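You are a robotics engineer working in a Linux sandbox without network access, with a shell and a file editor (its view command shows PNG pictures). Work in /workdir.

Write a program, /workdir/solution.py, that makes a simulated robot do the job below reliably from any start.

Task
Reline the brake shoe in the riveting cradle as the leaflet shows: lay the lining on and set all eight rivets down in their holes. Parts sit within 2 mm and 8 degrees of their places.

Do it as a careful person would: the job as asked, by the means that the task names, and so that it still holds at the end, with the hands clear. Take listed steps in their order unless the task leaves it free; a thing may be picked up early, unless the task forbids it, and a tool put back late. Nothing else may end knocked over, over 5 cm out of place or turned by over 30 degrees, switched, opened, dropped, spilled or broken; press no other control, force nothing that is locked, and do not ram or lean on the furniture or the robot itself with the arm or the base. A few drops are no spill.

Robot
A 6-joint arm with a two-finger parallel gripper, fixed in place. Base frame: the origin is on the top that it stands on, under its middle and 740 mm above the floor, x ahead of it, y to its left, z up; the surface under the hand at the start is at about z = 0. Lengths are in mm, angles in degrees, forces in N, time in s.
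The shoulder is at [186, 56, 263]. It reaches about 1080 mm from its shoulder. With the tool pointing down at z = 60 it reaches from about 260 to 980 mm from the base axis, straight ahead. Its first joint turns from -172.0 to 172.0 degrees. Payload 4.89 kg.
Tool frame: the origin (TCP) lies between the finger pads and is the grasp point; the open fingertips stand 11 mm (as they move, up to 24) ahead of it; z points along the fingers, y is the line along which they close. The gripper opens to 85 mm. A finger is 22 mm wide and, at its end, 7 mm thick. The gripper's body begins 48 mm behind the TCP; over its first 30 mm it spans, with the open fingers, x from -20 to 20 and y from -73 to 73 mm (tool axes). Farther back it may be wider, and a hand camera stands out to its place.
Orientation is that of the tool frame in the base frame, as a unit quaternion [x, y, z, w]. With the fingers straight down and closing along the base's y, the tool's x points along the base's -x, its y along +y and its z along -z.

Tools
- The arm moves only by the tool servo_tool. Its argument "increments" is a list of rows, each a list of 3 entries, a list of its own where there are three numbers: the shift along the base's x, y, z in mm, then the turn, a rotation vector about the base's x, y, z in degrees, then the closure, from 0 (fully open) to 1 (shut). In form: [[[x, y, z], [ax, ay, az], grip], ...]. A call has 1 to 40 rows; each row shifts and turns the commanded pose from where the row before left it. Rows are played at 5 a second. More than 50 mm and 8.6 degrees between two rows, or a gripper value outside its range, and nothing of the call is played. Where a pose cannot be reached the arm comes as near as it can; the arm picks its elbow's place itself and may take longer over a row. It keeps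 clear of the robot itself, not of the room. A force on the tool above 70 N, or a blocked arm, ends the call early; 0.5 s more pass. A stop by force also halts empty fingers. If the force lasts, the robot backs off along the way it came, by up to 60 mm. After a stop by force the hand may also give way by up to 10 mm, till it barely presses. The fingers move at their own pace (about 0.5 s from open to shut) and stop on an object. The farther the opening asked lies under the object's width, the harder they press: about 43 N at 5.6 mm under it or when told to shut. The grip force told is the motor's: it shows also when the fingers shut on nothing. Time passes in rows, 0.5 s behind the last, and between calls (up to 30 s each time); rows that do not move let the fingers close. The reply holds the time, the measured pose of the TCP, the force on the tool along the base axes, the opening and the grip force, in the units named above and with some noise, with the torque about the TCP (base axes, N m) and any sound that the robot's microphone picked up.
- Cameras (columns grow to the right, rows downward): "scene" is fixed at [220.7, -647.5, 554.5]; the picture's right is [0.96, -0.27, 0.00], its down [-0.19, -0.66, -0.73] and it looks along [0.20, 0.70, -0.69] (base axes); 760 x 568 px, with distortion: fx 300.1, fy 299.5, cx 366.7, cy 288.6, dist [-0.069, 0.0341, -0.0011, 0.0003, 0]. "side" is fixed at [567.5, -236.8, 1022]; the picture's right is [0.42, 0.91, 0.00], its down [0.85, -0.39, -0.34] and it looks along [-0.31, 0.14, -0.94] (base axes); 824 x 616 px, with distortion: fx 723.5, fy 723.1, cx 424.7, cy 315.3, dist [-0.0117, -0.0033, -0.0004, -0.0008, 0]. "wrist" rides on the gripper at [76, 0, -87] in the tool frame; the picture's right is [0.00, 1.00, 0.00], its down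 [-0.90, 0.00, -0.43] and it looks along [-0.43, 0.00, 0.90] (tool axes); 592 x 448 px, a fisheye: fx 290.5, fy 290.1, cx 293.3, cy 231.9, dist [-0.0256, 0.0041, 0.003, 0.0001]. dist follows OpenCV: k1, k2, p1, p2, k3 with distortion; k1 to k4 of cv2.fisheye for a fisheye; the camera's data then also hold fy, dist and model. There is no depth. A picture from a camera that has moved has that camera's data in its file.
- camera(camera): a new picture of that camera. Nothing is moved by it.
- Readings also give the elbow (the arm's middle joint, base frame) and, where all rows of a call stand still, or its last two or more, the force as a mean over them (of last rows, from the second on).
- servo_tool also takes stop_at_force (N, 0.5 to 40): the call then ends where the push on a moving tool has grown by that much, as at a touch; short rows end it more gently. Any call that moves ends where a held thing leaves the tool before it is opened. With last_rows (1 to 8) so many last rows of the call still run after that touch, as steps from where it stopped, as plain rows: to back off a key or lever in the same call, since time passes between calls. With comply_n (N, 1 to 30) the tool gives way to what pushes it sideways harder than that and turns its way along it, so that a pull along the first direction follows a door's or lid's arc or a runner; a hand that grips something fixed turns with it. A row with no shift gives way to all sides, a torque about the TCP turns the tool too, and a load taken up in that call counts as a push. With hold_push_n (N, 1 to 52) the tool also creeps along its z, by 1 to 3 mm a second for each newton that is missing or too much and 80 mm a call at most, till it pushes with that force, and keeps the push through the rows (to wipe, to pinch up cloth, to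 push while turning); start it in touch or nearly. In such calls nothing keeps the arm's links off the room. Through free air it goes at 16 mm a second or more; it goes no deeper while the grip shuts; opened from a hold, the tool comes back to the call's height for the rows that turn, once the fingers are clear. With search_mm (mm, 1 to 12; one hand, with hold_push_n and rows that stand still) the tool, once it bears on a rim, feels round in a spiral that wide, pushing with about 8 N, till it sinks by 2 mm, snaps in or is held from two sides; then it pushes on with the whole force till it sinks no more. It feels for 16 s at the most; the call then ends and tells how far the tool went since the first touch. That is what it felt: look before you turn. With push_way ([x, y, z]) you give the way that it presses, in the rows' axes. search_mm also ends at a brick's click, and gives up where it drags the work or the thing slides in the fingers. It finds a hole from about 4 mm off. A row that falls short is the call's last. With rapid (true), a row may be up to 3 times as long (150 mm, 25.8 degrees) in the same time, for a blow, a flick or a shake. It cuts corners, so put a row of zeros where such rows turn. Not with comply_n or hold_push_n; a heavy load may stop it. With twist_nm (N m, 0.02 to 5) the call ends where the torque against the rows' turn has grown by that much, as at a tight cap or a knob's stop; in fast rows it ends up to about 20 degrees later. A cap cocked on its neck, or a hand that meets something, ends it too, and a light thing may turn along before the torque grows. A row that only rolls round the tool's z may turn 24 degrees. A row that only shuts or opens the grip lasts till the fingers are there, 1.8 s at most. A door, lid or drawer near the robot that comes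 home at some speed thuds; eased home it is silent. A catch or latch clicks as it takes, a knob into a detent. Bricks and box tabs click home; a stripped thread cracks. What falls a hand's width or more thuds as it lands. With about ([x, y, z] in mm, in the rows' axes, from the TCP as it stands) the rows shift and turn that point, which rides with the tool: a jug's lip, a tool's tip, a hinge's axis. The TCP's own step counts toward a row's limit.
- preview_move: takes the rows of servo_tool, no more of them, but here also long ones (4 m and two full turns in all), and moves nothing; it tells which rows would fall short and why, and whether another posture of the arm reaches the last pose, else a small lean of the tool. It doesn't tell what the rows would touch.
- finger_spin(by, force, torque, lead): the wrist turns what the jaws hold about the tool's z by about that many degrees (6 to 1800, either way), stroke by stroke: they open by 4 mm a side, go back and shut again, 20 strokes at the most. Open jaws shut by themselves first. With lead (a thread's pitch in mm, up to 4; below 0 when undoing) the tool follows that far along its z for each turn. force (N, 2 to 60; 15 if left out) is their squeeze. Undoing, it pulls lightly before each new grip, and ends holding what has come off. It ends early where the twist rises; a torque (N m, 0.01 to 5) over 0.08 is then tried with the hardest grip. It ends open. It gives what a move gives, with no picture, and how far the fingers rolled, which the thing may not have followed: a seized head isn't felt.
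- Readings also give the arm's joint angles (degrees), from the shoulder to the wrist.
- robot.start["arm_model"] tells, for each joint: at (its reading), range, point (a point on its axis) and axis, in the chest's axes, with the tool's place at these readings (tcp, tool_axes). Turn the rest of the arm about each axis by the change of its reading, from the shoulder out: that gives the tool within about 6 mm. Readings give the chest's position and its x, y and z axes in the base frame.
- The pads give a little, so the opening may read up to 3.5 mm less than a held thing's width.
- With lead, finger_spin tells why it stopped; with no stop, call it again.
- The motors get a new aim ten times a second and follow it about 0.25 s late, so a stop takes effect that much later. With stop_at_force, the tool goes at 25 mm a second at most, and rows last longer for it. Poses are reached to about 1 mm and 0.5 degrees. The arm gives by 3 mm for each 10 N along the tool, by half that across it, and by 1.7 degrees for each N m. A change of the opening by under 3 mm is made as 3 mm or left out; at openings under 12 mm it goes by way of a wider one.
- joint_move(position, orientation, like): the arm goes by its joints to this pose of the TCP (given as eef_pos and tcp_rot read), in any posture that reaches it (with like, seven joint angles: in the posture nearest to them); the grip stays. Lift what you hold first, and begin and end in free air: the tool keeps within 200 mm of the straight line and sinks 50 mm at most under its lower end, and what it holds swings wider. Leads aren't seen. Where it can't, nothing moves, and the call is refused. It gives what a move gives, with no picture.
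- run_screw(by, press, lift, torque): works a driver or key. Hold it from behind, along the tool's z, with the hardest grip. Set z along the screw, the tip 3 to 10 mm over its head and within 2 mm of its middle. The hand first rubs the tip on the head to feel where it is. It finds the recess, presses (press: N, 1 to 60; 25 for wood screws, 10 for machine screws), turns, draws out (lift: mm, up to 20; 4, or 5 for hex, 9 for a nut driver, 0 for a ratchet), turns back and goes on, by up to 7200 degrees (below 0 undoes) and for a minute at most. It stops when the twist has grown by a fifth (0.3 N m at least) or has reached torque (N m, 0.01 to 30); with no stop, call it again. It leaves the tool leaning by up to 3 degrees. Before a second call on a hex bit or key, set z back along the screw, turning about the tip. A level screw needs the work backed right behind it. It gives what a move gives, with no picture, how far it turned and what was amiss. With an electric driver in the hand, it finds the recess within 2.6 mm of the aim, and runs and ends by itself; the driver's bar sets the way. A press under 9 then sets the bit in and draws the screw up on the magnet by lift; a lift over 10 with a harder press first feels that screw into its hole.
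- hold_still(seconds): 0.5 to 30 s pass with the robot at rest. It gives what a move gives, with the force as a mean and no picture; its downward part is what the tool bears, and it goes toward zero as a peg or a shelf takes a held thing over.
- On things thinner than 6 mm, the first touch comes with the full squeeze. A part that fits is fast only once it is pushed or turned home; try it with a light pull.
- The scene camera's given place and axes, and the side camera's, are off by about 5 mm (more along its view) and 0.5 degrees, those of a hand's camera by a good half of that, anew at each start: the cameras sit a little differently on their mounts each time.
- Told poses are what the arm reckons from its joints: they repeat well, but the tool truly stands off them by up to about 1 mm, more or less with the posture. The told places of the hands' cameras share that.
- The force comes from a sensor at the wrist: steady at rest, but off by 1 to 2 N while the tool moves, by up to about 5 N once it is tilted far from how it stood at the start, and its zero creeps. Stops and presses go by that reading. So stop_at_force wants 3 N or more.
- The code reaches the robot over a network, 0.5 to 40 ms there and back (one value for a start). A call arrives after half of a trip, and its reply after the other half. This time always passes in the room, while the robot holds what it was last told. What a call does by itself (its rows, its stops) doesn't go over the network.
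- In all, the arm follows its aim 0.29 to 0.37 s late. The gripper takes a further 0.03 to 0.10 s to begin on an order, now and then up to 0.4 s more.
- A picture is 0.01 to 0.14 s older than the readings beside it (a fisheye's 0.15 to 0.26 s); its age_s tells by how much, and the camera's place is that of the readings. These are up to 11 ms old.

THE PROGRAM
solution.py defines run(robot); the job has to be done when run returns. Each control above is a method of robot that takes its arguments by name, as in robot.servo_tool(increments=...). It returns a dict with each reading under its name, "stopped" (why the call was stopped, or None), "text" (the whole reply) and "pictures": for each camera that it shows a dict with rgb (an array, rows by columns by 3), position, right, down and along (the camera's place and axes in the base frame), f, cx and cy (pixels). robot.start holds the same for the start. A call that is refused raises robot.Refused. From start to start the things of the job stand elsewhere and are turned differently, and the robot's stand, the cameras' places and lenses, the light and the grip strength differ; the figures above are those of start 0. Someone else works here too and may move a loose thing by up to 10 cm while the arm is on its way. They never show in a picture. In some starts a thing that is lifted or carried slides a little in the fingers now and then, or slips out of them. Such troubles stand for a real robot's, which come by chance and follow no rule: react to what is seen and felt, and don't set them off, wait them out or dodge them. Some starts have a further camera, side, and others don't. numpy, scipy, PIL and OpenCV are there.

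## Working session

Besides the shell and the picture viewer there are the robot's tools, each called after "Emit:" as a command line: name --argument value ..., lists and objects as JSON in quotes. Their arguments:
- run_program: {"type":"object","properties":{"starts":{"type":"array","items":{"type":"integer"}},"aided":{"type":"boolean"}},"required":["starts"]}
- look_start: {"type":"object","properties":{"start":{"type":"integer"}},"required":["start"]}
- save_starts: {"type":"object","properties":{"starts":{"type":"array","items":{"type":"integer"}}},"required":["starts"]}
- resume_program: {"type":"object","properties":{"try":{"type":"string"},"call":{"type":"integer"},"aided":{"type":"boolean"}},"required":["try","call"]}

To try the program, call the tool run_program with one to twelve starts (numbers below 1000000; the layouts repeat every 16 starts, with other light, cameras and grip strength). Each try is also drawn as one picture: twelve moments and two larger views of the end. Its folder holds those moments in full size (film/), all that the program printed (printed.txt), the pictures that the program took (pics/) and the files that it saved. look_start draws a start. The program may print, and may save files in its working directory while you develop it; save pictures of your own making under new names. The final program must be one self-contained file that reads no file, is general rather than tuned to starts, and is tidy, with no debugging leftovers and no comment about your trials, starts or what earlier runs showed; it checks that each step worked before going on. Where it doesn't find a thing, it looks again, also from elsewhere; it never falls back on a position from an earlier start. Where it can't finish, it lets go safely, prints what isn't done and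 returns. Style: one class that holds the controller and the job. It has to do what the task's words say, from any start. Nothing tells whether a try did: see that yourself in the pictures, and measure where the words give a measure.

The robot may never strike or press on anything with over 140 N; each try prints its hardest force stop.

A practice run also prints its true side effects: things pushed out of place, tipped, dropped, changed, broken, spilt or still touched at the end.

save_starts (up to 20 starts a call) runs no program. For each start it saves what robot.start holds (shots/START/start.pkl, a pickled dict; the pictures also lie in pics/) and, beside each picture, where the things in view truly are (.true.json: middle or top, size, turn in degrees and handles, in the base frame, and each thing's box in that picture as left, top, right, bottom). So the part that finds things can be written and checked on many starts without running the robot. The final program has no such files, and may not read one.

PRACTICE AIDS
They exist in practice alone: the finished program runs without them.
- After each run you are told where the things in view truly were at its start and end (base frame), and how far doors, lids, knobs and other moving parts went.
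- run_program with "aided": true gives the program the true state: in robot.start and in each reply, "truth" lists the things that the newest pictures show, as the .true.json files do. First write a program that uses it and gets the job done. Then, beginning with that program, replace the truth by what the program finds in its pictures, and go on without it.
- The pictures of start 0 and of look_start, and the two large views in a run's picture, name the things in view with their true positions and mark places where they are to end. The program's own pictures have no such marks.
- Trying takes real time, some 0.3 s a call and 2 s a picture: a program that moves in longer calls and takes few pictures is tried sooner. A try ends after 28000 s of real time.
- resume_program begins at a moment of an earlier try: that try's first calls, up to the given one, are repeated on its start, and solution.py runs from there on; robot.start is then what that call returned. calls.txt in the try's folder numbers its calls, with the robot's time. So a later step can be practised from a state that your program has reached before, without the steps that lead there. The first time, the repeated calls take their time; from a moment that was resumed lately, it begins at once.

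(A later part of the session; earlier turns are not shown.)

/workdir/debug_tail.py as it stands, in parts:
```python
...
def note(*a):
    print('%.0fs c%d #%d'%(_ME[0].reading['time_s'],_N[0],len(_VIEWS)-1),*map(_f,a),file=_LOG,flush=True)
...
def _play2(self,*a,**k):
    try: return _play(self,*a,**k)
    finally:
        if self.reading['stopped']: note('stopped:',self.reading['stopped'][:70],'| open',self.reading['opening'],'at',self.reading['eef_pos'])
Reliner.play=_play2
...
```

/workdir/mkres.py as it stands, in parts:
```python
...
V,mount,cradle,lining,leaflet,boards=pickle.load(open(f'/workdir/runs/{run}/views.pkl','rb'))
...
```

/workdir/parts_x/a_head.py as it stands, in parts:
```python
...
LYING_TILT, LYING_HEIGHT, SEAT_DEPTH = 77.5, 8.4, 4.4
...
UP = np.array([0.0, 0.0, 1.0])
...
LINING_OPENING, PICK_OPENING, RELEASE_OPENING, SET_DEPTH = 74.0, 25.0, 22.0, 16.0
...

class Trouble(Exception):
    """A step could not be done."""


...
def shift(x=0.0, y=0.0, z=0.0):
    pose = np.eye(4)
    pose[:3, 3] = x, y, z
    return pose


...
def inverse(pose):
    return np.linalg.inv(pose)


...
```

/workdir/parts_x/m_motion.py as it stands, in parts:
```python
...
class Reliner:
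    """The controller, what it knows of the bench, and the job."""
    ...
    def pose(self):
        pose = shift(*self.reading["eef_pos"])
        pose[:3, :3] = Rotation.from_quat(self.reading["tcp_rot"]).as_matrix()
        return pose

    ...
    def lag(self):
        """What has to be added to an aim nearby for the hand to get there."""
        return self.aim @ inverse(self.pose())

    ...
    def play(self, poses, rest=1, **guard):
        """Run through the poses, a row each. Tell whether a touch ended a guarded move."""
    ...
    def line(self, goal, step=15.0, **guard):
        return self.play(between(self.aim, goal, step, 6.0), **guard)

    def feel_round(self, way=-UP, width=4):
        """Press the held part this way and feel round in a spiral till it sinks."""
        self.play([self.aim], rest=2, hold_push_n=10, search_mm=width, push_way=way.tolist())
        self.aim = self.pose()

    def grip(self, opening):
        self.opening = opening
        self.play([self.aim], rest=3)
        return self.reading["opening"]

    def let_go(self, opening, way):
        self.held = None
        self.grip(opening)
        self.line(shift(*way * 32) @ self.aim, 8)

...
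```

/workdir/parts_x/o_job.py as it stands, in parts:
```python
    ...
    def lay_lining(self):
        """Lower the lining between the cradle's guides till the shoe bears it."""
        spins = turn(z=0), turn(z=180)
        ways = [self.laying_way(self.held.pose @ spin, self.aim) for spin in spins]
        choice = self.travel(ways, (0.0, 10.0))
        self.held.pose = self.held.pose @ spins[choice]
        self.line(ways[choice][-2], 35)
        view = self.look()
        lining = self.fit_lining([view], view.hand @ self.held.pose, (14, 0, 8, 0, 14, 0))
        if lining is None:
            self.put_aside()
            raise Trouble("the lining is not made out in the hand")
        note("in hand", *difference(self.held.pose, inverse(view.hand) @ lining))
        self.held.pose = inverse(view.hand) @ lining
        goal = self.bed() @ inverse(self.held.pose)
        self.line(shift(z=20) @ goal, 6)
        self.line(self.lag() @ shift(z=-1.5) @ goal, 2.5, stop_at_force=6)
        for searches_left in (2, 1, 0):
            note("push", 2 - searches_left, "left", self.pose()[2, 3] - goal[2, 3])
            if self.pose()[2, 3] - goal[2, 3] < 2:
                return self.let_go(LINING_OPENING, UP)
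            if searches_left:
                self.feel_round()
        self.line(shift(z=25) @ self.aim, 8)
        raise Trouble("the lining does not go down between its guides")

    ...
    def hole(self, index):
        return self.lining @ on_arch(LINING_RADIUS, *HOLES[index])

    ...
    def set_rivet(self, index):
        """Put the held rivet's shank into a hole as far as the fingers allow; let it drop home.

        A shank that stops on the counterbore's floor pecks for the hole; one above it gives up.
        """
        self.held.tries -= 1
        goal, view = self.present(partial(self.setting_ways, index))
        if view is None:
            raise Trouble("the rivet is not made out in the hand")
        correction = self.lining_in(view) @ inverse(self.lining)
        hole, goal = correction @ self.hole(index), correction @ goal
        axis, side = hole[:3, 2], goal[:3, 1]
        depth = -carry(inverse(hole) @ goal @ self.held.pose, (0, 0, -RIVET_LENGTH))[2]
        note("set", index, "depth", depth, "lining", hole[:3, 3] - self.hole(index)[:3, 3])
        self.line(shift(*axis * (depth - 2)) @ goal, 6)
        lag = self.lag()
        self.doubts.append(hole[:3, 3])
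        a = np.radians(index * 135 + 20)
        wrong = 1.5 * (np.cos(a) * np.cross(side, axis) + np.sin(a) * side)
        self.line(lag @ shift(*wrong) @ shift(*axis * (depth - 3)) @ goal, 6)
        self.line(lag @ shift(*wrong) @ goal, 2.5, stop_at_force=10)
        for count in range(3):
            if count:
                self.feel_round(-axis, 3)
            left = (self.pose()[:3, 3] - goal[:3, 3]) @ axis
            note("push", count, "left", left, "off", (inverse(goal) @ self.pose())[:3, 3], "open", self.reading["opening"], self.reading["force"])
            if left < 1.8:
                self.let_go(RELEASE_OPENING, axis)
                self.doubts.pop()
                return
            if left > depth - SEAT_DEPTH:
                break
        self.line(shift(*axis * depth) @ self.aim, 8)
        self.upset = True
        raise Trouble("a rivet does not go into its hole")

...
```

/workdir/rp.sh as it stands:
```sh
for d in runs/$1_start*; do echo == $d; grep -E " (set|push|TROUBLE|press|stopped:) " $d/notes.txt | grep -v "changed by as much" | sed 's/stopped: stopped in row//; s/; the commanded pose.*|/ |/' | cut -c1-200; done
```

```bash
cd /workdir && cat mkres.py | head -5; grep -l "final_v\|note(" *.py *.sh | head; cat final.py | head -30; python3 - <<'E'
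p='parts/m_motion.py'; s=open(p).read()
old=s[s.index('    def feel_round'):s.index('    def grip(')]
new='''    def feel_round(self, way, width):
        """Press the held part this way and feel round in a spiral till it sinks."""
        self.play([self.aim], rest=2, hold_push_n=10, search_mm=width, push_way=way.tolist())
        self.aim = self.pose()

'''
open(p,'w').write(s.replace(old,new))
p='parts/a_head.py'; s=open(p).read()
old=s[s.index('PECKS = '):s.index('\n\nclass Trouble')]
open(p,'w').write(s.replace(old,''))
p='parts/o_job.py'; s=open(p).read()
assert s.count('self.feel_round()')==1
s=s.replace('self.feel_round()','self.feel_round(-UP, 4)')
old=s[s.index('        lag = self.lag()\n        self.doubts.append(hole'):s.index('        self.line(shift(*axis * depth) @ self.aim, 8)')]
new='''        self.doubts.append(hole[:3, 3])
        self.line(self.lag() @ goal, 2.5, stop_at_force=10)
        for searches in range(3):
            if searches:
                self.feel_round(-axis, 3)
            left = (self.pose()[:3, 3] - goal[:3, 3]) @ axis
            note("push", searches, "left", left, "off", (inverse(goal) @ self.pose())[:3, 3], "open", self.reading["opening"], "hold", self.held.pose[:3, 2])
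            if left < 1.8 + 0.6 * searches:
                self.let_go(RELEASE_OPENING, axis)
                self.doubts.pop()
                return
            if left > depth - SEAT_DEPTH:
                break
'''
s=s.replace(old,new).replace("axis, side = hole[:3, 2], goal[:3, 1]","axis = hole[:3, 2]").replace("floor pecks for the hole","floor feels for the hole")
open(p,'w').write(s)
E
diff -r parts parts_v17; cat > dbg_lie.py <<'E'
_DONE=set(); _LIE=[False]
_pk=Reliner.pick_rivet
def _pk2(self,rivet,index):
    _pk(self,rivet,index)
    if index>=4 and index not in _DONE and rivet.pose[2,2]>0.7:
        _DONE.add(index); self.held.tries=0; _LIE[0]=True
Reliner.pick_rivet=_pk2
_rw=Reliner.resting_ways
def _rw2(self):
    ways,costs=_rw(self)
    if _LIE[0]:
        up=(ways[:,1]@self.held.pose)[:,2,2]
        c=np.where((up>0.1)&(up<0.4),costs,np.inf)
        if np.isfinite(c).any(): costs=c
    return ways,costs
Reliner.resting_ways=_rw2
_pa=Reliner.put_aside
def _pa2(self):
    try: _pa(self)
    finally: _LIE[0]=False
Reliner.put_aside=_pa2
_sr=Reliner.set_rivet
def _sr2(self,index):
    if index>=4:
        a=np.radians(index*90+self.cradle[1,3]*7+20); li=Reliner.lining_in
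        self.lining_in=lambda v: shift(1.5*np.cos(a),1.5*np.sin(a))@li(self,v)
    try: _sr(self,index)
    finally: self.__dict__.pop('lining_in',None)
Reliner.set_rivet=_sr2
E
sed -i "s/self.reading\['stopped'\]\[:70\]/self.reading['stopped'][:160]/" debug_tail.py
cat parts/[a-z]_*.py debug_tail.py dbg_lie.py > solution.py && python3 -m py_compile solution.py && grep -c PECKS solution.py
```

```text
"""a build that takes up an earlier try with one rivet lacking: mkres.py RUN x y z hole depot_x depot_y depot_yaw"""
import sys,pickle,os,numpy as np
run=sys.argv[1]; x,y,z,hole,dx,dy,dyaw=map(float,sys.argv[2:9])
V,mount,cradle,lining,leaflet,boards=pickle.load(open(f'/workdir/runs/{run}/views.pkl','rb'))
os.system('/workdir/build.sh')
debug_tail.py
fake.py
t39.py
t40.py
t41.py
t42.py
t43.py
t44.py
"""build the program without its development notes"""
import ast,glob,re,sys
src=''.join(open(f).read() for f in sorted(glob.glob('/workdir/parts/[a-z]_*.py')))
drop=set()
for n in ast.walk(ast.parse(src)):
    if isinstance(n,ast.Expr) and isinstance(n.value,ast.Call) and getattr(n.value.func,'id','') in('note','note_truth') or isinstance(n,ast.Assign) and ast.unparse(n.targets[0]) in('self.cost','hole_shows.last'):
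        drop|=set(range(n.lineno,n.end_lineno+1))
out=''.join(l for i,l in enumerate(src.splitlines(True),1) if i not in drop)
tree=ast.parse(out); open(sys.argv[1],'w').write(out)
loads={n.id for n in ast.walk(tree) if isinstance(n,ast.Name) and isinstance(n.ctx,ast.Load)}|{n.attr for n in ast.walk(tree) if isinstance(n,ast.Attribute) and isinstance(n.ctx,ast.Load)}
for n in ast.walk(tree):
    if isinstance(n,(ast.FunctionDef,ast.ClassDef)) and n.name not in loads and not n.name.startswith('__'): print('unused def',n.name)
    if isinstance(n,ast.alias) and (n.asname or n.name) not in loads: print('unused import',n.name)
    if isinstance(n,ast.Attribute) and isinstance(n.ctx,ast.Store) and n.attr not in loads: print('unused attr',n.attr)
    if isinstance(n,ast.FunctionDef):
        L={m.id for m in ast.walk(n) if isinstance(m,ast.Name) and isinstance(m.ctx,ast.Load)}
        for m in ast.walk(n):
            if isinstance(m,ast.Name) and isinstance(m.ctx,ast.Store) and m.id not in L and m.id!='_': print('unused local',n.name,m.id)
        for a in n.args.args:
            if a.arg not in L and a.arg!='self': print('unused arg',n.name,a.arg)
for n in tree.body:
    if isinstance(n,ast.Assign):
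        for m in ast.walk(n.targets[0]):
            if isinstance(m,ast.Name) and m.id not in loads: print('unused const',m.id)
for i,l in enumerate(out.splitlines(),1):
    if len(l)>100: print('long',i,len(l),l.strip()[:50])
print(len(out.splitlines()),'lines')
diff -r parts/a_head.py parts_v17/a_head.py
54a55,56
> PECKS = 1.3 * np.array([(0, 0), (-1, 0), (-0.5, -0.87), (0.5, -0.87),
>                         (1, 0), (0.5, 0.87), (-0.5, 0.87)])
diff -r parts/m_motion.py parts_v17/m_motion.py
78,80c78,80
<     def feel_round(self, way, width):
<         """Press the held part this way and feel round in a spiral till it sinks."""
<         self.play([self.aim], rest=2, hold_push_n=10, search_mm=width, push_way=way.tolist())
---
>     def feel_round(self):
>         """Press the held part down and feel round in a spiral till it sinks."""
>         self.play([self.aim], rest=2, hold_push_n=10, search_mm=4, push_way=[0, 0, -1])
diff -r parts/o_job.py parts_v17/o_job.py
147c147
<                 self.feel_round(-UP, 4)
---
>                 self.feel_round()
321c321
<         A shank that stops on the counterbore's floor feels for the hole; one above it gives up.
---
>         A shank that stops on the counterbore's floor pecks for the hole; one above it gives up.
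329c329
<         axis = hole[:3, 2]
---
>         axis, side = hole[:3, 2], goal[:3, 1]
332a333
>         lag = self.lag()
334,337c335,340
<         self.line(self.lag() @ goal, 2.5, stop_at_force=10)
<         for searches in range(3):
<             if searches:
<                 self.feel_round(-axis, 3)
---
>         for count, offset in enumerate(PECKS @ [np.cross(side, axis), side]):
>             aim = lag @ shift(*offset) @ goal
>             if count:
>                 height = (self.aim[:3, 3] - aim[:3, 3]) @ axis + 3
>                 self.play([shift(*axis * 3) @ self.aim, shift(*axis * height) @ aim])
>             self.line(aim, 2.5, stop_at_force=10)
339,340c342,343
<             note("push", searches, "left", left, "off", (inverse(goal) @ self.pose())[:3, 3], "open", self.reading["opening"], "hold", self.held.pose[:3, 2])
<             if left < 1.8 + 0.6 * searches:
---
>             note("push", count, "left", left)
>             if left < 1.8 + 0.2 * count:
0
```

Emit:
run_program --starts '[176,180,183,184]' --aided true

```text
start 176: the program ran to its end; ended at 465 s after 316 calls; force stops 0; side effects: none; picture: runs/068_start176/film.png
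truly, at the start (base frame, mm): new brake lining middle [286.0, 213.0, 32.0], turned -98.0 degrees; brass rivet middle [225.0, -30.0, 10.0], turned -107.0 degrees; brass rivet middle [396.0, -188.0, 10.0], turned 53.0 degrees; brass rivet middle [281.0, -229.0, 22.0], turned -98.0 degrees; brass rivet middle [348.0, -305.0, 22.0], turned -90.0 degrees; brass rivet middle [167.0, -301.0, 10.0], turned -59.0 degrees; brass rivet middle [348.0, -351.0, 22.0], turned -90.0 degrees; brass rivet middle [252.0, -377.0, 22.0], turned -80.0 degrees; brass rivet middle [427.0, -420.0, 22.0], turned 135.0 degrees; relining leaflet middle [571.0, -56.0, 133.0], turned -92.0 degrees; riveting cradle middle [310.0, -75.0, 49.0], turned -90.0 degrees; lining board middle [306.0, 210.0, 6.0], turned -98.0 degrees
truly, at the end (base frame, mm): new brake lining middle [310.0, -74.0, 89.0], turned -90.0 degrees; brass rivet middle [326.0, -49.0, 92.0], turned -47.0 degrees; brass rivet middle [294.0, -100.0, 92.0], turned 30.0 degrees; brass rivet middle [326.0, -100.0, 92.0], turned -101.0 degrees; brass rivet middle [294.0, -1.0, 76.0], turned -54.0 degrees; brass rivet middle [326.0, -1.0, 76.0], turned -53.0 degrees; brass rivet middle [325.0, -149.0, 77.0], turned -174.0 degrees; brass rivet middle [295.0, -49.0, 92.0], turned -33.0 degrees; brass rivet middle [294.0, -149.0, 77.0], turned 95.0 degrees; riveting cradle middle [310.0, -75.0, 49.0], turned -90.0 degrees; rivet board middle [343.0, -328.0, 10.0], turned -90.0 degrees; relining leaflet middle [571.0, -56.0, 133.0], turned -92.0 degrees; lining board middle [306.0, 210.0, 6.0], turned -98.0 degrees

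start 180: the program ran to its end; ended at 438 s after 270 calls; force stops 0; side effects: none; picture: runs/068_start180/film.png
truly, at the start (base frame, mm): new brake lining middle [288.0, 291.0, 32.0], turned -91.0 degrees; brass rivet middle [263.0, -330.0, 22.0], turned 175.0 degrees; brass rivet middle [399.0, -258.0, 22.0], turned 79.0 degrees; brass rivet middle [183.0, -297.0, 10.0], turned 118.0 degrees; brass rivet middle [342.0, -212.0, 22.0], turned -93.0 degrees; brass rivet middle [190.0, -222.0, 10.0], turned -162.0 degrees; brass rivet middle [340.0, -258.0, 22.0], turned -93.0 degrees; brass rivet middle [292.0, -378.0, 10.0], turned -53.0 degrees; brass rivet middle [414.0, -350.0, 6.0], turned 8.0 degrees; relining leaflet middle [562.0, 49.0, 133.0], turned -88.0 degrees
truly, at the end (base frame, mm): new brake lining middle [310.0, 25.0, 89.0], turned -90.0 degrees; brass rivet middle [326.0, 99.0, 76.0], turned -127.0 degrees; brass rivet middle [326.0, -49.0, 77.0], turned 71.0 degrees; brass rivet middle [295.0, 99.0, 76.0], turned 170.0 degrees; brass rivet middle [326.0, 51.0, 92.0], turned -90.0 degrees; brass rivet middle [294.0, 0.0, 92.0], turned -125.0 degrees; brass rivet middle [326.0, 0.0, 92.0], turned -55.0 degrees; brass rivet middle [294.0, 51.0, 92.0], turned 32.0 degrees; brass rivet middle [294.0, -49.0, 77.0], turned 31.0 degrees; riveting cradle middle [310.0, 25.0, 49.0], turned -90.0 degrees; relining leaflet middle [562.0, 49.0, 133.0], turned -88.0 degrees; rivet board middle [336.0, -234.0, 10.0], turned -93.0 degrees; lining board middle [307.0, 290.0, 6.0], turned -91.0 degrees

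start 183: the program ran to its end; ended at 438 s after 285 calls; force stops 0; side effects: none; picture: runs/068_start183/film.png
truly, at the start (base frame, mm): new brake lining middle [295.0, 285.0, 32.0], turned -90.0 degrees; brass rivet middle [272.0, -127.0, 10.0], turned 100.0 degrees; brass rivet middle [400.0, -289.0, 22.0], turned 124.0 degrees; brass rivet middle [225.0, -319.0, 22.0], turned 106.0 degrees; brass rivet middle [320.0, -212.0, 22.0], turned -90.0 degrees; brass rivet middle [192.0, -290.0, 10.0], turned 15.0 degrees; brass rivet middle [320.0, -258.0, 22.0], turned -90.0 degrees; brass rivet middle [217.0, -216.0, 22.0], turned -145.0 degrees; brass rivet middle [394.0, -18.0, 10.0], turned 151.0 degrees; rivet board middle [315.0, -235.0, 10.0], turned -90.0 degrees; relining leaflet middle [557.0, 12.0, 133.0], turned -84.0 degrees
truly, at the end (base frame, mm): new brake lining middle [310.0, 25.0, 89.0], turned -90.0 degrees; brass rivet middle [326.0, 51.0, 92.0], turned 101.0 degrees; brass rivet middle [295.0, -49.0, 76.0], turned -170.0 degrees; brass rivet middle [294.0, 51.0, 92.0], turned -170.0 degrees; brass rivet middle [294.0, 0.0, 92.0], turned -90.0 degrees; brass rivet middle [326.0, 99.0, 76.0], turned 31.0 degrees; brass rivet middle [294.0, 99.0, 76.0], turned -10.0 degrees; brass rivet middle [326.0, 0.0, 92.0], turned -147.0 degrees; brass rivet middle [326.0, -49.0, 76.0], turned 52.0 degrees; riveting cradle middle [310.0, 25.0, 49.0], turned -90.0 degrees; relining leaflet middle [557.0, 12.0, 133.0], turned -84.0 degrees; rivet board middle [315.0, -235.0, 10.0], turned -90.0 degrees; lining board middle [315.0, 285.0, 6.0], turned -90.0 degrees

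start 184: the program ran to its end; ended at 407 s after 274 calls; force stops 0; side effects: none; picture: runs/068_start184/film.png
truly, at the start (base frame, mm): new brake lining middle [300.0, 189.0, 32.0], turned -95.0 degrees; brass rivet middle [202.0, -404.0, 6.0], turned -90.0 degrees; brass rivet middle [341.0, -240.0, 22.0], turned 78.0 degrees; brass rivet middle [239.0, -457.0, 10.0], turned -71.0 degrees; brass rivet middle [320.0, -312.0, 22.0], turned -90.0 degrees; brass rivet middle [192.0, -454.0, 10.0], turned -143.0 degrees; brass rivet middle [320.0, -358.0, 22.0], turned -90.0 degrees; brass rivet middle [299.0, -466.0, 10.0], turned 95.0 degrees; brass rivet middle [391.0, -229.0, 10.0], turned 128.0 degrees; rivet board middle [315.0, -335.0, 10.0], turned -90.0 degrees; riveting cradle middle [310.0, -75.0, 49.0], turned -90.0 degrees
truly, at the end (base frame, mm): new brake lining middle [310.0, -75.0, 89.0], turned -90.0 degrees; brass rivet middle [326.0, -149.0, 76.0], turned -50.0 degrees; brass rivet middle [326.0, -49.0, 92.0], turned 99.0 degrees; brass rivet middle [326.0, -1.0, 76.0], turned 31.0 degrees; brass rivet middle [326.0, -101.0, 92.0], turned -97.0 degrees; brass rivet middle [294.0, -149.0, 76.0], turned 169.0 degrees; brass rivet middle [295.0, -1.0, 77.0], turned -29.0 degrees; brass rivet middle [294.0, -49.0, 92.0], turned 99.0 degrees; brass rivet middle [294.0, -100.0, 92.0], turned 109.0 degrees; riveting cradle middle [310.0, -75.0, 49.0], turned -90.0 degrees; rivet board middle [315.0, -335.0, 10.0], turned -90.0 degrees; relining leaflet middle [563.0, -41.0, 133.0], turned -93.0 degrees; lining board middle [320.0, 187.0, 6.0], turned -95.0 degrees
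```

```bash
cd /workdir && cp final_v9.py solution.py; for d in runs/068_start*; do echo == $d; grep -E " (push|TROUBLE|press|stopped:) " $d/notes.txt | grep -v "changed by as much\|had to be put down\|it sank and bears" | sed 's/stopped: stopped in row//; s/; the commanded pose.*|/ |/' | cut -c1-220; done
```

```text
== runs/068_start176
49s c31 #6 push 0 left 0.67
122s c76 #17 push 0 left 0.57 off [-0.4 -0.6 -0.6] open 15.70 hold [-0.0 0.0 -1.0]
149s c91 #20 push 0 left -0.70 off [-0.7 0.2 0.6] open 15.70 hold [0.2 0.0 -1.0]
170s c106 #23 push 0 left 0.28 off [0.2 0.6 -0.3] open 15.70 hold [0.0 -0.0 -1.0]
191s c121 #26 push 0 left -0.42 off [0.1 0.4 0.4] open 15.70 hold [0.0 -0.0 -1.0]
252s c168 #37 push 0 left 10.74 off [-0.2 1.3 -10.7] open 15.90 hold [-0.0 -0.0 -1.0]
259s c169 #37 push 1 left 0.38 off [2.3 -2.2 -0.4] open 15.90 hold [-0.0 -0.0 -1.0]
316s c207 #45 push 0 left 1.45 off [-0.3 0.1 -1.5] open 15.90 hold [-0.0 -0.1 -1.0]
336s c215 #47 TROUBLE a rivet is not as it was seen
363s c236 #52 push 0 left 0.20 off [-0.2 -0.4 0.1] open 15.90 hold [-1.0 0.0 -0.2]
451s c307 #71 push 0 left 0.86 off [0.1 -0.4 -0.9] open 15.90 hold [-0.0 -0.0 -1.0]
== runs/068_start180
49s c31 #6 push 0 left 8.43
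53s c32 #6 push 1 left 0.23
133s c77 #17 push 0 left 0.06 off [0.1 0.3 -0.1] open 15.50 hold [0.0 0.0 -1.0]
158s c92 #20 push 0 left 0.54 off [0.4 0.3 -0.5] open 16.00 hold [-0.0 0.0 -1.0]
181s c107 #23 push 0 left 0.52 off [0.8 0.3 -0.6] open 15.50 hold [-0.0 0.0 -1.0]
203s c122 #26 push 0 left 0.60 off [0.5 0.6 -0.6] open 16.00 hold [-0.1 -0.0 -1.0]
258s c160 #34 push 0 left 1.27 off [-0.1 1.3 -1.3] open 16.00 hold [-0.1 -0.0 -1.0]
316s c198 #42 push 0 left 1.12 off [-0.7 -0.1 -1.1] open 16.00 hold [-0.0 -0.0 -1.0]
351s c222 #48 push 0 left 5.46 off [5.4 0.7 -0.9] open 15.50 hold [1.0 -0.0 -0.1]
370s c223 #48 push 1 left -1.87 off [-2.0 -1.7 -1.1] open 15.50 hold [1.0 -0.0 -0.1]
426s c261 #56 push 0 left 0.71 off [0.8 -0.5 -0.7] open 15.50 hold [-0.0 0.0 -1.0]
== runs/068_start183
48s c31 #6 push 0 left -0.50
124s c76 #17 push 0 left 7.57 off [0.0 -0.3 -7.6] open 15.60 hold [-0.1 0.0 -1.0]
128s c77 #17 push 1 left 0.28 off [1.4 -0.4 -0.4] open 15.60 hold [-0.1 0.0 -1.0]
149s c92 #20 push 0 left -0.43 off [0.5 0.3 0.4] open 16.00 hold [-0.0 -0.0 -1.0]
172s c107 #23 push 0 left -0.30 off [0.8 -0.6 0.3] open 15.60 hold [-0.0 -0.0 -1.0]
192s c122 #26 push 0 left 3.90 off [0.5 -0.7 -3.9] open 16.00 hold [-0.0 -0.0 -1.0]
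206s c123 #26 push 1 left -0.38 off [6.6 -1.1 0.2] open 15.60 hold [-0.0 -0.0 -1.0]
259s c161 #34 push 0 left 7.62 off [0.3 -1.4 -7.6] open 15.60 hold [-0.0 -0.0 -1.0]
262s c162 #34 push 1 left -0.38 off [0.2 -0.8 0.4] open 15.60 hold [-0.0 -0.0 -1.0]
318s c200 #42 push 0 left 0.34 off [-0.5 -0.5 -0.3] open 16.00 hold [-0.0 0.0 -1.0]
374s c238 #50 push 0 left 0.81 off [0.1 0.2 -0.8] open 16.00 hold [0.0 -0.0 -1.0]
429s c276 #58 push 0 left 0.28 off [-0.1 0.9 -0.3] open 16.00 hold [-0.0 0.0 -1.0]
== runs/068_start184
50s c31 #6 push 0 left -0.25
123s c76 #17 push 0 left -0.06 off [0.2 -0.2 0.1] open 15.60 hold [-0.0 0.0 -1.0]
145s c91 #20 push 0 left 0.35 off [-0.0 0.0 -0.4] open 16.00 hold [-0.0 0.0 -1.0]
166s c106 #23 push 0 left 0.33 off [0.5 0.4 -0.3] open 16.00 hold [0.0 -0.0 -1.0]
186s c121 #26 push 0 left -0.75 off [0.1 0.3 0.8] open 16.00 hold [-0.0 0.0 -1.0]
238s c159 #34 push 0 left 0.29 off [0.2 -0.9 -0.3] open 16.00 hold [-0.0 0.0 -1.0]
293s c197 #42 push 0 left 0.49 off [0.3 -0.5 -0.5] open 16.00 hold [0.0 0.0 -1.0]
361s c237 #50 push 0 left 0.17 off [-0.9 -0.6 -0.1] open 15.60 hold [-0.0 0.0 -1.0]
392s c261 #56 push 0 left -0.44 off [0.5 0.2 -0.2] open 15.60 hold [-1.0 -0.0 -0.1]
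```

```bash
cd /workdir && rm -rf parts_v18 && cp -r parts parts_v18 && python3 final.py final_v10.py && cp final_v10.py solution.py && python3 -m py_compile solution.py && diff final_v9.py final_v10.py; sed -n 48,60p solution.py; grep -n "note\|pickle\|open(" solution.py
```

```text
1959 lines
55,56d54
< PECKS = 1.3 * np.array([(0, 0), (-1, 0), (-0.5, -0.87), (0.5, -0.87),
<                         (1, 0), (0.5, 0.87), (-0.5, 0.87)])
1092,1094c1090,1092
<     def feel_round(self):
<         """Press the held part down and feel round in a spiral till it sinks."""
<         self.play([self.aim], rest=2, hold_push_n=10, search_mm=4, push_way=[0, 0, -1])
---
>     def feel_round(self, way, width):
>         """Press the held part this way and feel round in a spiral till it sinks."""
>         self.play([self.aim], rest=2, hold_push_n=10, search_mm=width, push_way=way.tolist())
1647c1645
<                 self.feel_round()
---
>                 self.feel_round(-UP, 4)
1817c1815
<         A shank that stops on the counterbore's floor pecks for the hole; one above it gives up.
---
>         A shank that stops on the counterbore's floor feels for the hole; one above it gives up.
1825c1823
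<         axis, side = hole[:3, 2], goal[:3, 1]
---
>         axis = hole[:3, 2]
1828d1825
<         lag = self.lag()
1830,1835c1827,1830
<         for count, offset in enumerate(PECKS @ [np.cross(side, axis), side]):
<             aim = lag @ shift(*offset) @ goal
<             if count:
<                 height = (self.aim[:3, 3] - aim[:3, 3]) @ axis + 3
<                 self.play([shift(*axis * 3) @ self.aim, shift(*axis * height) @ aim])
<             self.line(aim, 2.5, stop_at_force=10)
---
>         self.line(self.lag() @ goal, 2.5, stop_at_force=10)
>         for searches in range(3):
>             if searches:
>                 self.feel_round(-axis, 3)
1837c1832
<             if left < 1.8 + 0.2 * count:
---
>             if left < 1.8 + 0.6 * searches:
BEST_SIGHT = np.array([-0.2, 0.0, 0.98])

# The handling.
LINING_OPENING, PICK_OPENING, RELEASE_OPENING, SET_DEPTH = 74.0, 25.0, 22.0, 16.0
CARRY_HEIGHT, LOOK_BACK, GRAZE = 36.0, 55.0, 5.0
LINING_WIDTHS, RIVET_WIDTHS = (52.0, 59.0), (2.0, 24.0)
LINING_PLAY = (4.0, 4.0, 3.0, 2.5, 2.0, 2.0)


class Trouble(Exception):
    """A step could not be done."""


1428:    def note_rivets(self, views, centre, reach, close):
1483:        self.note_rivets(views, self.cradle[:3, 3], 540, False)
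1498:        """Look closely round a place, and note the rivets that are loose or seated there."""
1507:        self.note_rivets(views, point, 130, True)
```

Emit:
run_program --starts '[188,189,190,191,192,193,194,195,196,197,198,199]'

```text
start 188: the program ran to its end; ended at 373 s after 221 calls; force stops 0; side effects: none; picture: runs/069_start188/film.png
truly, at the start (base frame, mm): new brake lining middle [295.0, 185.0, 32.0], turned -90.0 degrees; brass rivet middle [179.0, -344.0, 10.0], turned 88.0 degrees; brass rivet middle [391.0, -350.0, 22.0], turned 92.0 degrees; brass rivet middle [198.0, -278.0, 10.0], turned -95.0 degrees; brass rivet middle [353.0, -327.0, 22.0], turned -89.0 degrees; brass rivet middle [197.0, -477.0, 10.0], turned -114.0 degrees; brass rivet middle [354.0, -373.0, 22.0], turned -89.0 degrees; brass rivet middle [265.0, -277.0, 22.0], turned -92.0 degrees; brass rivet middle [429.0, -300.0, 22.0], turned -13.0 degrees; rivet board middle [348.0, -350.0, 10.0], turned -89.0 degrees
truly, at the end (base frame, mm): new brake lining middle [310.0, -75.0, 89.0], turned -90.0 degrees; brass rivet middle [294.0, -149.0, 76.0], turned -150.0 degrees; brass rivet middle [326.0, -1.0, 77.0], turned 149.0 degrees; brass rivet middle [294.0, -101.0, 92.0], turned -102.0 degrees; brass rivet middle [326.0, -101.0, 92.0], turned -85.0 degrees; brass rivet middle [294.0, -50.0, 92.0], turned -124.0 degrees; brass rivet middle [326.0, -149.0, 76.0], turned -75.0 degrees; brass rivet middle [326.0, -50.0, 92.0], turned -79.0 degrees; brass rivet middle [294.0, -1.0, 77.0], turned 31.0 degrees; riveting cradle middle [310.0, -75.0, 49.0], turned -90.0 degrees; relining leaflet middle [582.0, -84.0, 133.0], turned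 -90.0 degrees; rivet board middle [348.0, -349.0, 10.0], turned -89.0 degrees; lining board middle [315.0, 185.0, 6.0], turned -90.0 degrees

start 189: the program ran to its end; ended at 299 s after 191 calls; force stops 0; side effects: none; picture: runs/069_start189/film.png
truly, at the start (base frame, mm): new brake lining middle [289.0, 286.0, 32.0], turned -88.0 degrees; brass rivet middle [233.0, -239.0, 22.0], turned -115.0 degrees; brass rivet middle [399.0, -71.0, 10.0], turned 22.0 degrees; brass rivet middle [189.0, -294.0, 10.0], turned -157.0 degrees; brass rivet middle [320.0, -212.0, 22.0], turned -90.0 degrees; brass rivet middle [225.0, -106.0, 10.0], turned 37.0 degrees; brass rivet middle [320.0, -258.0, 22.0], turned -90.0 degrees; brass rivet middle [213.0, -33.0, 10.0], turned -143.0 degrees; brass rivet middle [357.0, -378.0, 10.0], turned 98.0 degrees; rivet board middle [315.0, -235.0, 10.0], turned -90.0 degrees
truly, at the end (base frame, mm): new brake lining middle [310.0, 25.0, 89.0], turned -90.0 degrees; brass rivet middle [326.0, 99.0, 76.0], turned -52.0 degrees; brass rivet middle [294.0, 0.0, 92.0], turned -12.0 degrees; brass rivet middle [326.0, -49.0, 77.0], turned -149.0 degrees; brass rivet middle [295.0, 99.0, 76.0], turned -31.0 degrees; brass rivet middle [326.0, 0.0, 92.0], turned 34.0 degrees; brass rivet middle [294.0, -49.0, 77.0], turned -90.0 degrees; brass rivet middle [326.0, 50.0, 92.0], turned 154.0 degrees; brass rivet middle [294.0, 51.0, 92.0], turned 101.0 degrees; riveting cradle middle [310.0, 25.0, 49.0], turned -90.0 degrees; rivet board middle [315.0, -235.0, 10.0], turned -90.0 degrees; relining leaflet middle [575.0, 20.0, 133.0], turned -91.0 degrees; lining board middle [309.0, 287.0, 6.0],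 turned -88.0 degrees

start 190: the program ran to its end; ended at 330 s after 213 calls; force stops 0; side effects: none; picture: runs/069_start190/film.png
truly, at the start (base frame, mm): new brake lining middle [305.0, 297.0, 32.0], turned -93.0 degrees; brass rivet middle [227.0, -44.0, 10.0], turned -122.0 degrees; brass rivet middle [399.0, -30.0, 10.0], turned -152.0 degrees; brass rivet middle [266.0, -126.0, 10.0], turned 65.0 degrees; brass rivet middle [331.0, -224.0, 22.0], turned -99.0 degrees; brass rivet middle [213.0, -327.0, 22.0], turned -169.0 degrees; brass rivet middle [324.0, -270.0, 22.0], turned -99.0 degrees; brass rivet middle [254.0, -217.0, 22.0], turned 172.0 degrees; brass rivet middle [360.0, -274.0, 22.0], turned -25.0 degrees; relining leaflet middle [569.0, 38.0, 133.0], turned -93.0 degrees; riveting cradle middle [310.0, 25.0, 49.0], turned -90.0 degrees
truly, at the end (base frame, mm): new brake lining middle [310.0, 25.0, 89.0], turned -90.0 degrees; brass rivet middle [326.0, 51.0, 92.0], turned 178.0 degrees; brass rivet middle [294.0, -1.0, 92.0], turned 168.0 degrees; brass rivet middle [326.0, 0.0, 92.0], turned 150.0 degrees; brass rivet middle [326.0, -49.0, 76.0], turned -125.0 degrees; brass rivet middle [294.0, 50.0, 92.0], turned -168.0 degrees; brass rivet middle [326.0, 99.0, 76.0], turned 65.0 degrees; brass rivet middle [294.0, 99.0, 76.0], turned -11.0 degrees; brass rivet middle [294.0, -49.0, 76.0], turned 7.0 degrees; riveting cradle middle [310.0, 25.0, 49.0], turned -90.0 degrees; relining leaflet middle [569.0, 38.0, 133.0], turned -93.0 degrees; rivet board middle [322.0, -246.0, 10.0], turned -99.0 degrees; lining board middle [325.0, 296.0, 6.0], turned -93.0 degrees

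start 191: the program ran to its end; ended at 438 s after 247 calls; force stops 0; side effects: none; picture: runs/069_start191/film.png
truly, at the start (base frame, mm): new brake lining middle [291.0, 215.0, 32.0], turned -94.0 degrees; brass rivet middle [219.0, -109.0, 10.0], turned 0.0 degrees; brass rivet middle [416.0, -166.0, 10.0], turned -67.0 degrees; brass rivet middle [221.0, -339.0, 22.0], turned 175.0 degrees; brass rivet middle [320.0, -312.0, 22.0], turned -90.0 degrees; brass rivet middle [220.0, -425.0, 22.0], turned 171.0 degrees; brass rivet middle [320.0, -358.0, 22.0], turned -90.0 degrees; brass rivet middle [217.0, -462.0, 10.0], turned 46.0 degrees; brass rivet middle [356.0, -224.0, 10.0], turned 10.0 degrees; relining leaflet middle [548.0, -82.0, 133.0], turned -89.0 degrees; rivet board middle [315.0, -335.0, 10.0], turned -90.0 degrees; riveting cradle middle [310.0, -75.0, 49.0], turned -90.0 degrees
truly, at the end (base frame, mm): new brake lining middle [310.0, -76.0, 89.0], turned -90.0 degrees; brass rivet middle [326.0, -50.0, 92.0], turned 46.0 degrees; brass rivet middle [294.0, -101.0, 92.0], turned -101.0 degrees; brass rivet middle [325.0, -1.0, 77.0], turned -108.0 degrees; brass rivet middle [294.0, -1.0, 77.0], turned -31.0 degrees; brass rivet middle [325.0, -149.0, 76.0], turned -125.0 degrees; brass rivet middle [294.0, -149.0, 76.0], turned -56.0 degrees; brass rivet middle [294.0, -50.0, 92.0], turned 101.0 degrees; brass rivet middle [326.0, -101.0, 92.0], turned 12.0 degrees; riveting cradle middle [310.0, -75.0, 49.0], turned -90.0 degrees; relining leaflet middle [548.0, -82.0, 133.0], turned -89.0 degrees; rivet board middle [315.0, -335.0, 10.0], turned -90.0 degrees; lining board middle [311.0, 213.0,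 6.0], turned -94.0 degrees

start 192: the program ran to its end; ended at 450 s after 270 calls; force stops 0; side effects: none; picture: runs/069_start192/film.png
truly, at the start (base frame, mm): new brake lining middle [286.0, 213.0, 32.0], turned -98.0 degrees; brass rivet middle [225.0, -30.0, 10.0], turned -107.0 degrees; brass rivet middle [396.0, -188.0, 10.0], turned 53.0 degrees; brass rivet middle [281.0, -229.0, 22.0], turned -98.0 degrees; brass rivet middle [348.0, -305.0, 22.0], turned -90.0 degrees; brass rivet middle [167.0, -301.0, 10.0], turned -59.0 degrees; brass rivet middle [348.0, -351.0, 22.0], turned -90.0 degrees; brass rivet middle [252.0, -377.0, 22.0], turned -80.0 degrees; brass rivet middle [427.0, -420.0, 22.0], turned 135.0 degrees; rivet board middle [343.0, -328.0, 10.0], turned -90.0 degrees; relining leaflet middle [571.0, -56.0, 133.0], turned -92.0 degrees; riveting cradle middle [310.0, -75.0, 49.0], turned -90.0 degrees
truly, at the end (base frame, mm): new brake lining middle [309.0, -74.0, 89.0], turned -90.0 degrees; brass rivet middle [325.0, -49.0, 92.0], turned -134.0 degrees; brass rivet middle [294.0, -1.0, 76.0], turned 103.0 degrees; brass rivet middle [325.0, -100.0, 92.0], turned -101.0 degrees; brass rivet middle [294.0, -100.0, 92.0], turned -104.0 degrees; brass rivet middle [325.0, -1.0, 76.0], turned 13.0 degrees; brass rivet middle [294.0, -149.0, 77.0], turned -97.0 degrees; brass rivet middle [294.0, -49.0, 92.0], turned -11.0 degrees; brass rivet middle [325.0, -149.0, 77.0], turned 127.0 degrees; riveting cradle middle [310.0, -75.0, 49.0], turned -90.0 degrees; rivet board middle [343.0, -328.0, 10.0], turned -90.0 degrees; relining leaflet middle [571.0, -56.0, 133.0], turned -92.0 degrees; lining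 board middle [306.0, 210.0, 6.0], turned -98.0 degrees

start 193: the program ran to its end; ended at 296 s after 191 calls; force stops 0; side effects: none; picture: runs/069_start193/film.png
truly, at the start (base frame, mm): new brake lining middle [305.0, 244.0, 32.0], turned -83.0 degrees; brass rivet middle [225.0, -244.0, 22.0], turned -47.0 degrees; brass rivet middle [419.0, 35.0, 10.0], turned -69.0 degrees; brass rivet middle [260.0, -400.0, 22.0], turned -161.0 degrees; brass rivet middle [330.0, -275.0, 22.0], turned -81.0 degrees; brass rivet middle [209.0, -93.0, 10.0], turned 3.0 degrees; brass rivet middle [337.0, -320.0, 22.0], turned -81.0 degrees; brass rivet middle [185.0, -226.0, 10.0], turned 51.0 degrees; brass rivet middle [375.0, -288.0, 22.0], turned -79.0 degrees; lining board middle [325.0, 246.0, 6.0], turned -83.0 degrees; relining leaflet middle [569.0, -15.0, 133.0], turned -93.0 degrees; riveting cradle middle [310.0, -25.0, 49.0], turned -90.0 degrees
truly, at the end (base frame, mm): new brake lining middle [310.0, -25.0, 89.0], turned -90.0 degrees; brass rivet middle [326.0, -51.0, 92.0], turned -11.0 degrees; brass rivet middle [326.0, 1.0, 92.0], turned -79.0 degrees; brass rivet middle [294.0, 1.0, 92.0], turned -153.0 degrees; brass rivet middle [294.0, 49.0, 76.0], turned -15.0 degrees; brass rivet middle [294.0, -50.0, 92.0], turned 64.0 degrees; brass rivet middle [294.0, -99.0, 76.0], turned -77.0 degrees; brass rivet middle [326.0, 49.0, 76.0], turned 127.0 degrees; brass rivet middle [326.0, -99.0, 77.0], turned -99.0 degrees; riveting cradle middle [310.0, -25.0, 49.0], turned -90.0 degrees; relining leaflet middle [569.0, -15.0, 133.0], turned -93.0 degrees; rivet board middle [329.0, -298.0, 10.0], turned -81.0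 degrees; lining board middle [325.0, 246.0, 6.0], turned -83.0 degrees

start 194: the program ran to its end; ended at 324 s after 204 calls; force stops 0; side effects: none; picture: runs/069_start194/film.png
truly, at the start (base frame, mm): new brake lining middle [301.0, 198.0, 32.0], turned -88.0 degrees; brass rivet middle [212.0, -173.0, 10.0], turned -42.0 degrees; brass rivet middle [419.0, -26.0, 10.0], turned -26.0 degrees; brass rivet middle [169.0, -348.0, 10.0], turned -131.0 degrees; brass rivet middle [328.0, -327.0, 22.0], turned -86.0 degrees; brass rivet middle [259.0, -469.0, 10.0], turned -105.0 degrees; brass rivet middle [332.0, -373.0, 22.0], turned -86.0 degrees; brass rivet middle [238.0, -395.0, 22.0], turned 20.0 degrees; brass rivet middle [393.0, -188.0, 10.0], turned -117.0 degrees; rivet board middle [325.0, -350.0, 10.0], turned -86.0 degrees; relining leaflet middle [560.0, -48.0, 133.0], turned -90.0 degrees; riveting cradle middle [310.0, -75.0, 49.0], turned -90.0 degrees
truly, at the end (base frame, mm): new brake lining middle [310.0, -75.0, 89.0], turned -90.0 degrees; brass rivet middle [325.0, -100.0, 92.0], turned -41.0 degrees; brass rivet middle [325.0, -49.0, 92.0], turned -41.0 degrees; brass rivet middle [325.0, -1.0, 76.0], turned -81.0 degrees; brass rivet middle [294.0, -101.0, 92.0], turned -99.0 degrees; brass rivet middle [294.0, -49.0, 92.0], turned -99.0 degrees; brass rivet middle [294.0, -149.0, 76.0], turned -31.0 degrees; brass rivet middle [326.0, -149.0, 76.0], turned 127.0 degrees; brass rivet middle [294.0, -1.0, 76.0], turned -78.0 degrees; riveting cradle middle [310.0, -75.0, 49.0], turned -90.0 degrees; relining leaflet middle [560.0, -48.0, 133.0], turned -90.0 degrees; rivet board middle [325.0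, -350.0, 10.0], turned -86.0 degrees; lining board middle [321.0, 199.0, 6.0], turned -88.0 degrees

start 195: the program ran to its end; ended at 348 s after 204 calls; force stops 0; side effects: none; picture: runs/069_start195/film.png
truly, at the start (base frame, mm): new brake lining middle [293.0, 307.0, 32.0], turned -98.0 degrees; brass rivet middle [256.0, -127.0, 6.0], turned 170.0 degrees; brass rivet middle [392.0, 155.0, 10.0], turned -168.0 degrees; brass rivet middle [224.0, -53.0, 10.0], turned 32.0 degrees; brass rivet middle [332.0, -218.0, 22.0], turned -90.0 degrees; brass rivet middle [168.0, -317.0, 10.0], turned 104.0 degrees; brass rivet middle [332.0, -264.0, 22.0], turned -90.0 degrees; brass rivet middle [252.0, -345.0, 10.0], turned -135.0 degrees; brass rivet middle [409.0, -174.0, 22.0], turned 101.0 degrees; rivet board middle [327.0, -241.0, 10.0], turned -90.0 degrees
truly, at the end (base frame, mm): new brake lining middle [310.0, 25.0, 89.0], turned -90.0 degrees; brass rivet middle [326.0, -49.0, 76.0], turned -13.0 degrees; brass rivet middle [325.0, 51.0, 92.0], turned 163.0 degrees; brass rivet middle [294.0, 0.0, 92.0], turned 92.0 degrees; brass rivet middle [294.0, -49.0, 76.0], turned -85.0 degrees; brass rivet middle [326.0, 99.0, 76.0], turned 170.0 degrees; brass rivet middle [294.0, 99.0, 76.0], turned -127.0 degrees; brass rivet middle [294.0, 51.0, 92.0], turned -130.0 degrees; brass rivet middle [325.0, -1.0, 92.0], turned 101.0 degrees; riveting cradle middle [310.0, 25.0, 49.0], turned -90.0 degrees; relining leaflet middle [552.0, 62.0, 133.0], turned -89.0 degrees; rivet board middle [327.0, -240.0, 10.0], turned -90.0 degrees; lining board middle [312.0, 304.0, 6.0], turned -98.0 degrees

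start 196: the program ran to its end; ended at 368 s after 233 calls; force stops 0; side effects: none; picture: runs/069_start196/film.png
truly, at the start (base frame, mm): new brake lining middle [287.0, 291.0, 32.0], turned -91.0 degrees; brass rivet middle [263.0, -330.0, 22.0], turned 175.0 degrees; brass rivet middle [399.0, -258.0, 22.0], turned 79.0 degrees; brass rivet middle [183.0, -297.0, 10.0], turned 118.0 degrees; brass rivet middle [342.0, -212.0, 22.0], turned -93.0 degrees; brass rivet middle [190.0, -222.0, 10.0], turned -162.0 degrees; brass rivet middle [340.0, -258.0, 22.0], turned -93.0 degrees; brass rivet middle [292.0, -378.0, 10.0], turned -53.0 degrees; brass rivet middle [414.0, -350.0, 6.0], turned 8.0 degrees; relining leaflet middle [562.0, 49.0, 133.0], turned -88.0 degrees; riveting cradle middle [310.0, 25.0, 49.0], turned -90.0 degrees
truly, at the end (base frame, mm): new brake lining middle [310.0, 26.0, 89.0], turned -90.0 degrees; brass rivet middle [294.0, -49.0, 77.0], turned -170.0 degrees; brass rivet middle [294.0, 99.0, 76.0], turned 149.0 degrees; brass rivet middle [326.0, 99.0, 76.0], turned -53.0 degrees; brass rivet middle [326.0, 51.0, 92.0], turned -56.0 degrees; brass rivet middle [294.0, 0.0, 92.0], turned -164.0 degrees; brass rivet middle [326.0, 0.0, 92.0], turned -96.0 degrees; brass rivet middle [294.0, 51.0, 92.0], turned 78.0 degrees; brass rivet middle [326.0, -48.0, 77.0], turned 31.0 degrees; riveting cradle middle [310.0, 25.0, 49.0], turned -90.0 degrees; relining leaflet middle [562.0, 49.0, 133.0], turned -88.0 degrees; rivet board middle [336.0, -235.0, 10.0], turned -93.0 degrees; lining board middle [307.0, 290.0, 6.0], turned -91.0 degrees

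start 197: the program ran to its end; ended at 363 s after 225 calls; force stops 0; side effects: none; picture: runs/069_start197/film.png
truly, at the start (base frame, mm): new brake lining middle [294.0, 209.0, 32.0], turned -91.0 degrees; brass rivet middle [212.0, -205.0, 10.0], turned -178.0 degrees; brass rivet middle [403.0, -9.0, 10.0], turned 104.0 degrees; brass rivet middle [238.0, -446.0, 6.0], turned 68.0 degrees; brass rivet middle [320.0, -312.0, 22.0], turned -90.0 degrees; brass rivet middle [286.0, -293.0, 22.0], turned 132.0 degrees; brass rivet middle [320.0, -358.0, 22.0], turned -90.0 degrees; brass rivet middle [179.0, -419.0, 10.0], turned 23.0 degrees; brass rivet middle [347.0, -442.0, 10.0], turned 125.0 degrees; relining leaflet middle [575.0, -107.0, 133.0], turned -91.0 degrees; riveting cradle middle [310.0, -75.0, 49.0], turned -90.0 degrees
truly, at the end (base frame, mm): new brake lining middle [310.0, -75.0, 89.0], turned -90.0 degrees; brass rivet middle [294.0, -101.0, 92.0], turned -179.0 degrees; brass rivet middle [326.0, -49.0, 92.0], turned 89.0 degrees; brass rivet middle [294.0, -149.0, 76.0], turned 35.0 degrees; brass rivet middle [294.0, -1.0, 76.0], turned -53.0 degrees; brass rivet middle [325.0, -101.0, 92.0], turned 125.0 degrees; brass rivet middle [326.0, -1.0, 76.0], turned -32.0 degrees; brass rivet middle [326.0, -149.0, 76.0], turned 78.0 degrees; brass rivet middle [294.0, -49.0, 92.0], turned 136.0 degrees; riveting cradle middle [310.0, -75.0, 49.0], turned -90.0 degrees; rivet board middle [315.0, -335.0, 10.0], turned -90.0 degrees; relining leaflet middle [575.0, -107.0, 133.0], turned -91.0 degrees; lining board middle [314.0, 209.0, 6.0], turned -91.0 degrees

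start 198: the program ran to its end; ended at 343 s after 227 calls; force stops 0; side effects: none; picture: runs/069_start198/film.png
truly, at the start (base frame, mm): new brake lining middle [299.0, 197.0, 32.0], turned -90.0 degrees; brass rivet middle [224.0, -109.0, 10.0], turned 146.0 degrees; brass rivet middle [406.0, -443.0, 10.0], turned -170.0 degrees; brass rivet middle [210.0, -212.0, 10.0], turned 100.0 degrees; brass rivet middle [320.0, -312.0, 22.0], turned -90.0 degrees; brass rivet middle [304.0, -230.0, 10.0], turned -151.0 degrees; brass rivet middle [320.0, -358.0, 22.0], turned -90.0 degrees; brass rivet middle [303.0, -430.0, 22.0], turned -108.0 degrees; brass rivet middle [404.0, -158.0, 10.0], turned 146.0 degrees; rivet board middle [315.0, -335.0, 10.0], turned -90.0 degrees; riveting cradle middle [310.0, -75.0, 49.0], turned -90.0 degrees
truly, at the end (base frame, mm): new brake lining middle [310.0, -75.0, 89.0], turned -90.0 degrees; brass rivet middle [326.0, -50.0, 92.0], turned -176.0 degrees; brass rivet middle [326.0, -149.0, 76.0], turned -125.0 degrees; brass rivet middle [294.0, -1.0, 77.0], turned 149.0 degrees; brass rivet middle [326.0, -1.0, 77.0], turned -10.0 degrees; brass rivet middle [326.0, -101.0, 92.0], turned -147.0 degrees; brass rivet middle [294.0, -149.0, 76.0], turned -53.0 degrees; brass rivet middle [294.0, -50.0, 92.0], turned -101.0 degrees; brass rivet middle [294.0, -101.0, 92.0], turned 101.0 degrees; riveting cradle middle [310.0, -75.0, 49.0], turned -90.0 degrees; rivet board middle [315.0, -335.0, 10.0], turned -90.0 degrees; relining leaflet middle [569.0, -42.0, 133.0], turned -93.0 degrees; lining board middle [319.0, 197.0, 6.0], turned -90.0 degrees

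start 199: the program ran to its end; ended at 297 s after 191 calls; force stops 0; side effects: none; picture: runs/069_start199/film.png
truly, at the start (base frame, mm): new brake lining middle [295.0, 285.0, 32.0], turned -90.0 degrees; brass rivet middle [272.0, -127.0, 10.0], turned 100.0 degrees; brass rivet middle [400.0, -289.0, 22.0], turned 125.0 degrees; brass rivet middle [225.0, -319.0, 22.0], turned 106.0 degrees; brass rivet middle [320.0, -212.0, 22.0], turned -90.0 degrees; brass rivet middle [192.0, -290.0, 10.0], turned 15.0 degrees; brass rivet middle [320.0, -258.0, 22.0], turned -90.0 degrees; brass rivet middle [217.0, -216.0, 22.0], turned -145.0 degrees; brass rivet middle [394.0, -18.0, 10.0], turned 151.0 degrees; rivet board middle [315.0, -235.0, 10.0], turned -90.0 degrees
truly, at the end (base frame, mm): new brake lining middle [310.0, 25.0, 89.0], turned -90.0 degrees; brass rivet middle [294.0, -1.0, 92.0], turned 101.0 degrees; brass rivet middle [294.0, -49.0, 76.0], turned 127.0 degrees; brass rivet middle [294.0, 51.0, 92.0], turned 148.0 degrees; brass rivet middle [326.0, -1.0, 92.0], turned -87.0 degrees; brass rivet middle [326.0, -49.0, 76.0], turned 10.0 degrees; brass rivet middle [326.0, 99.0, 76.0], turned -10.0 degrees; brass rivet middle [295.0, 99.0, 76.0], turned -76.0 degrees; brass rivet middle [326.0, 51.0, 92.0], turned -168.0 degrees; riveting cradle middle [310.0, 25.0, 49.0], turned -90.0 degrees; relining leaflet middle [557.0, 12.0, 133.0], turned -84.0 degrees; rivet board middle [315.0, -235.0, 10.0], turned -90.0 degrees; lining board middle [315.0, 285.0, 6.0], turned -90.0 degrees
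```

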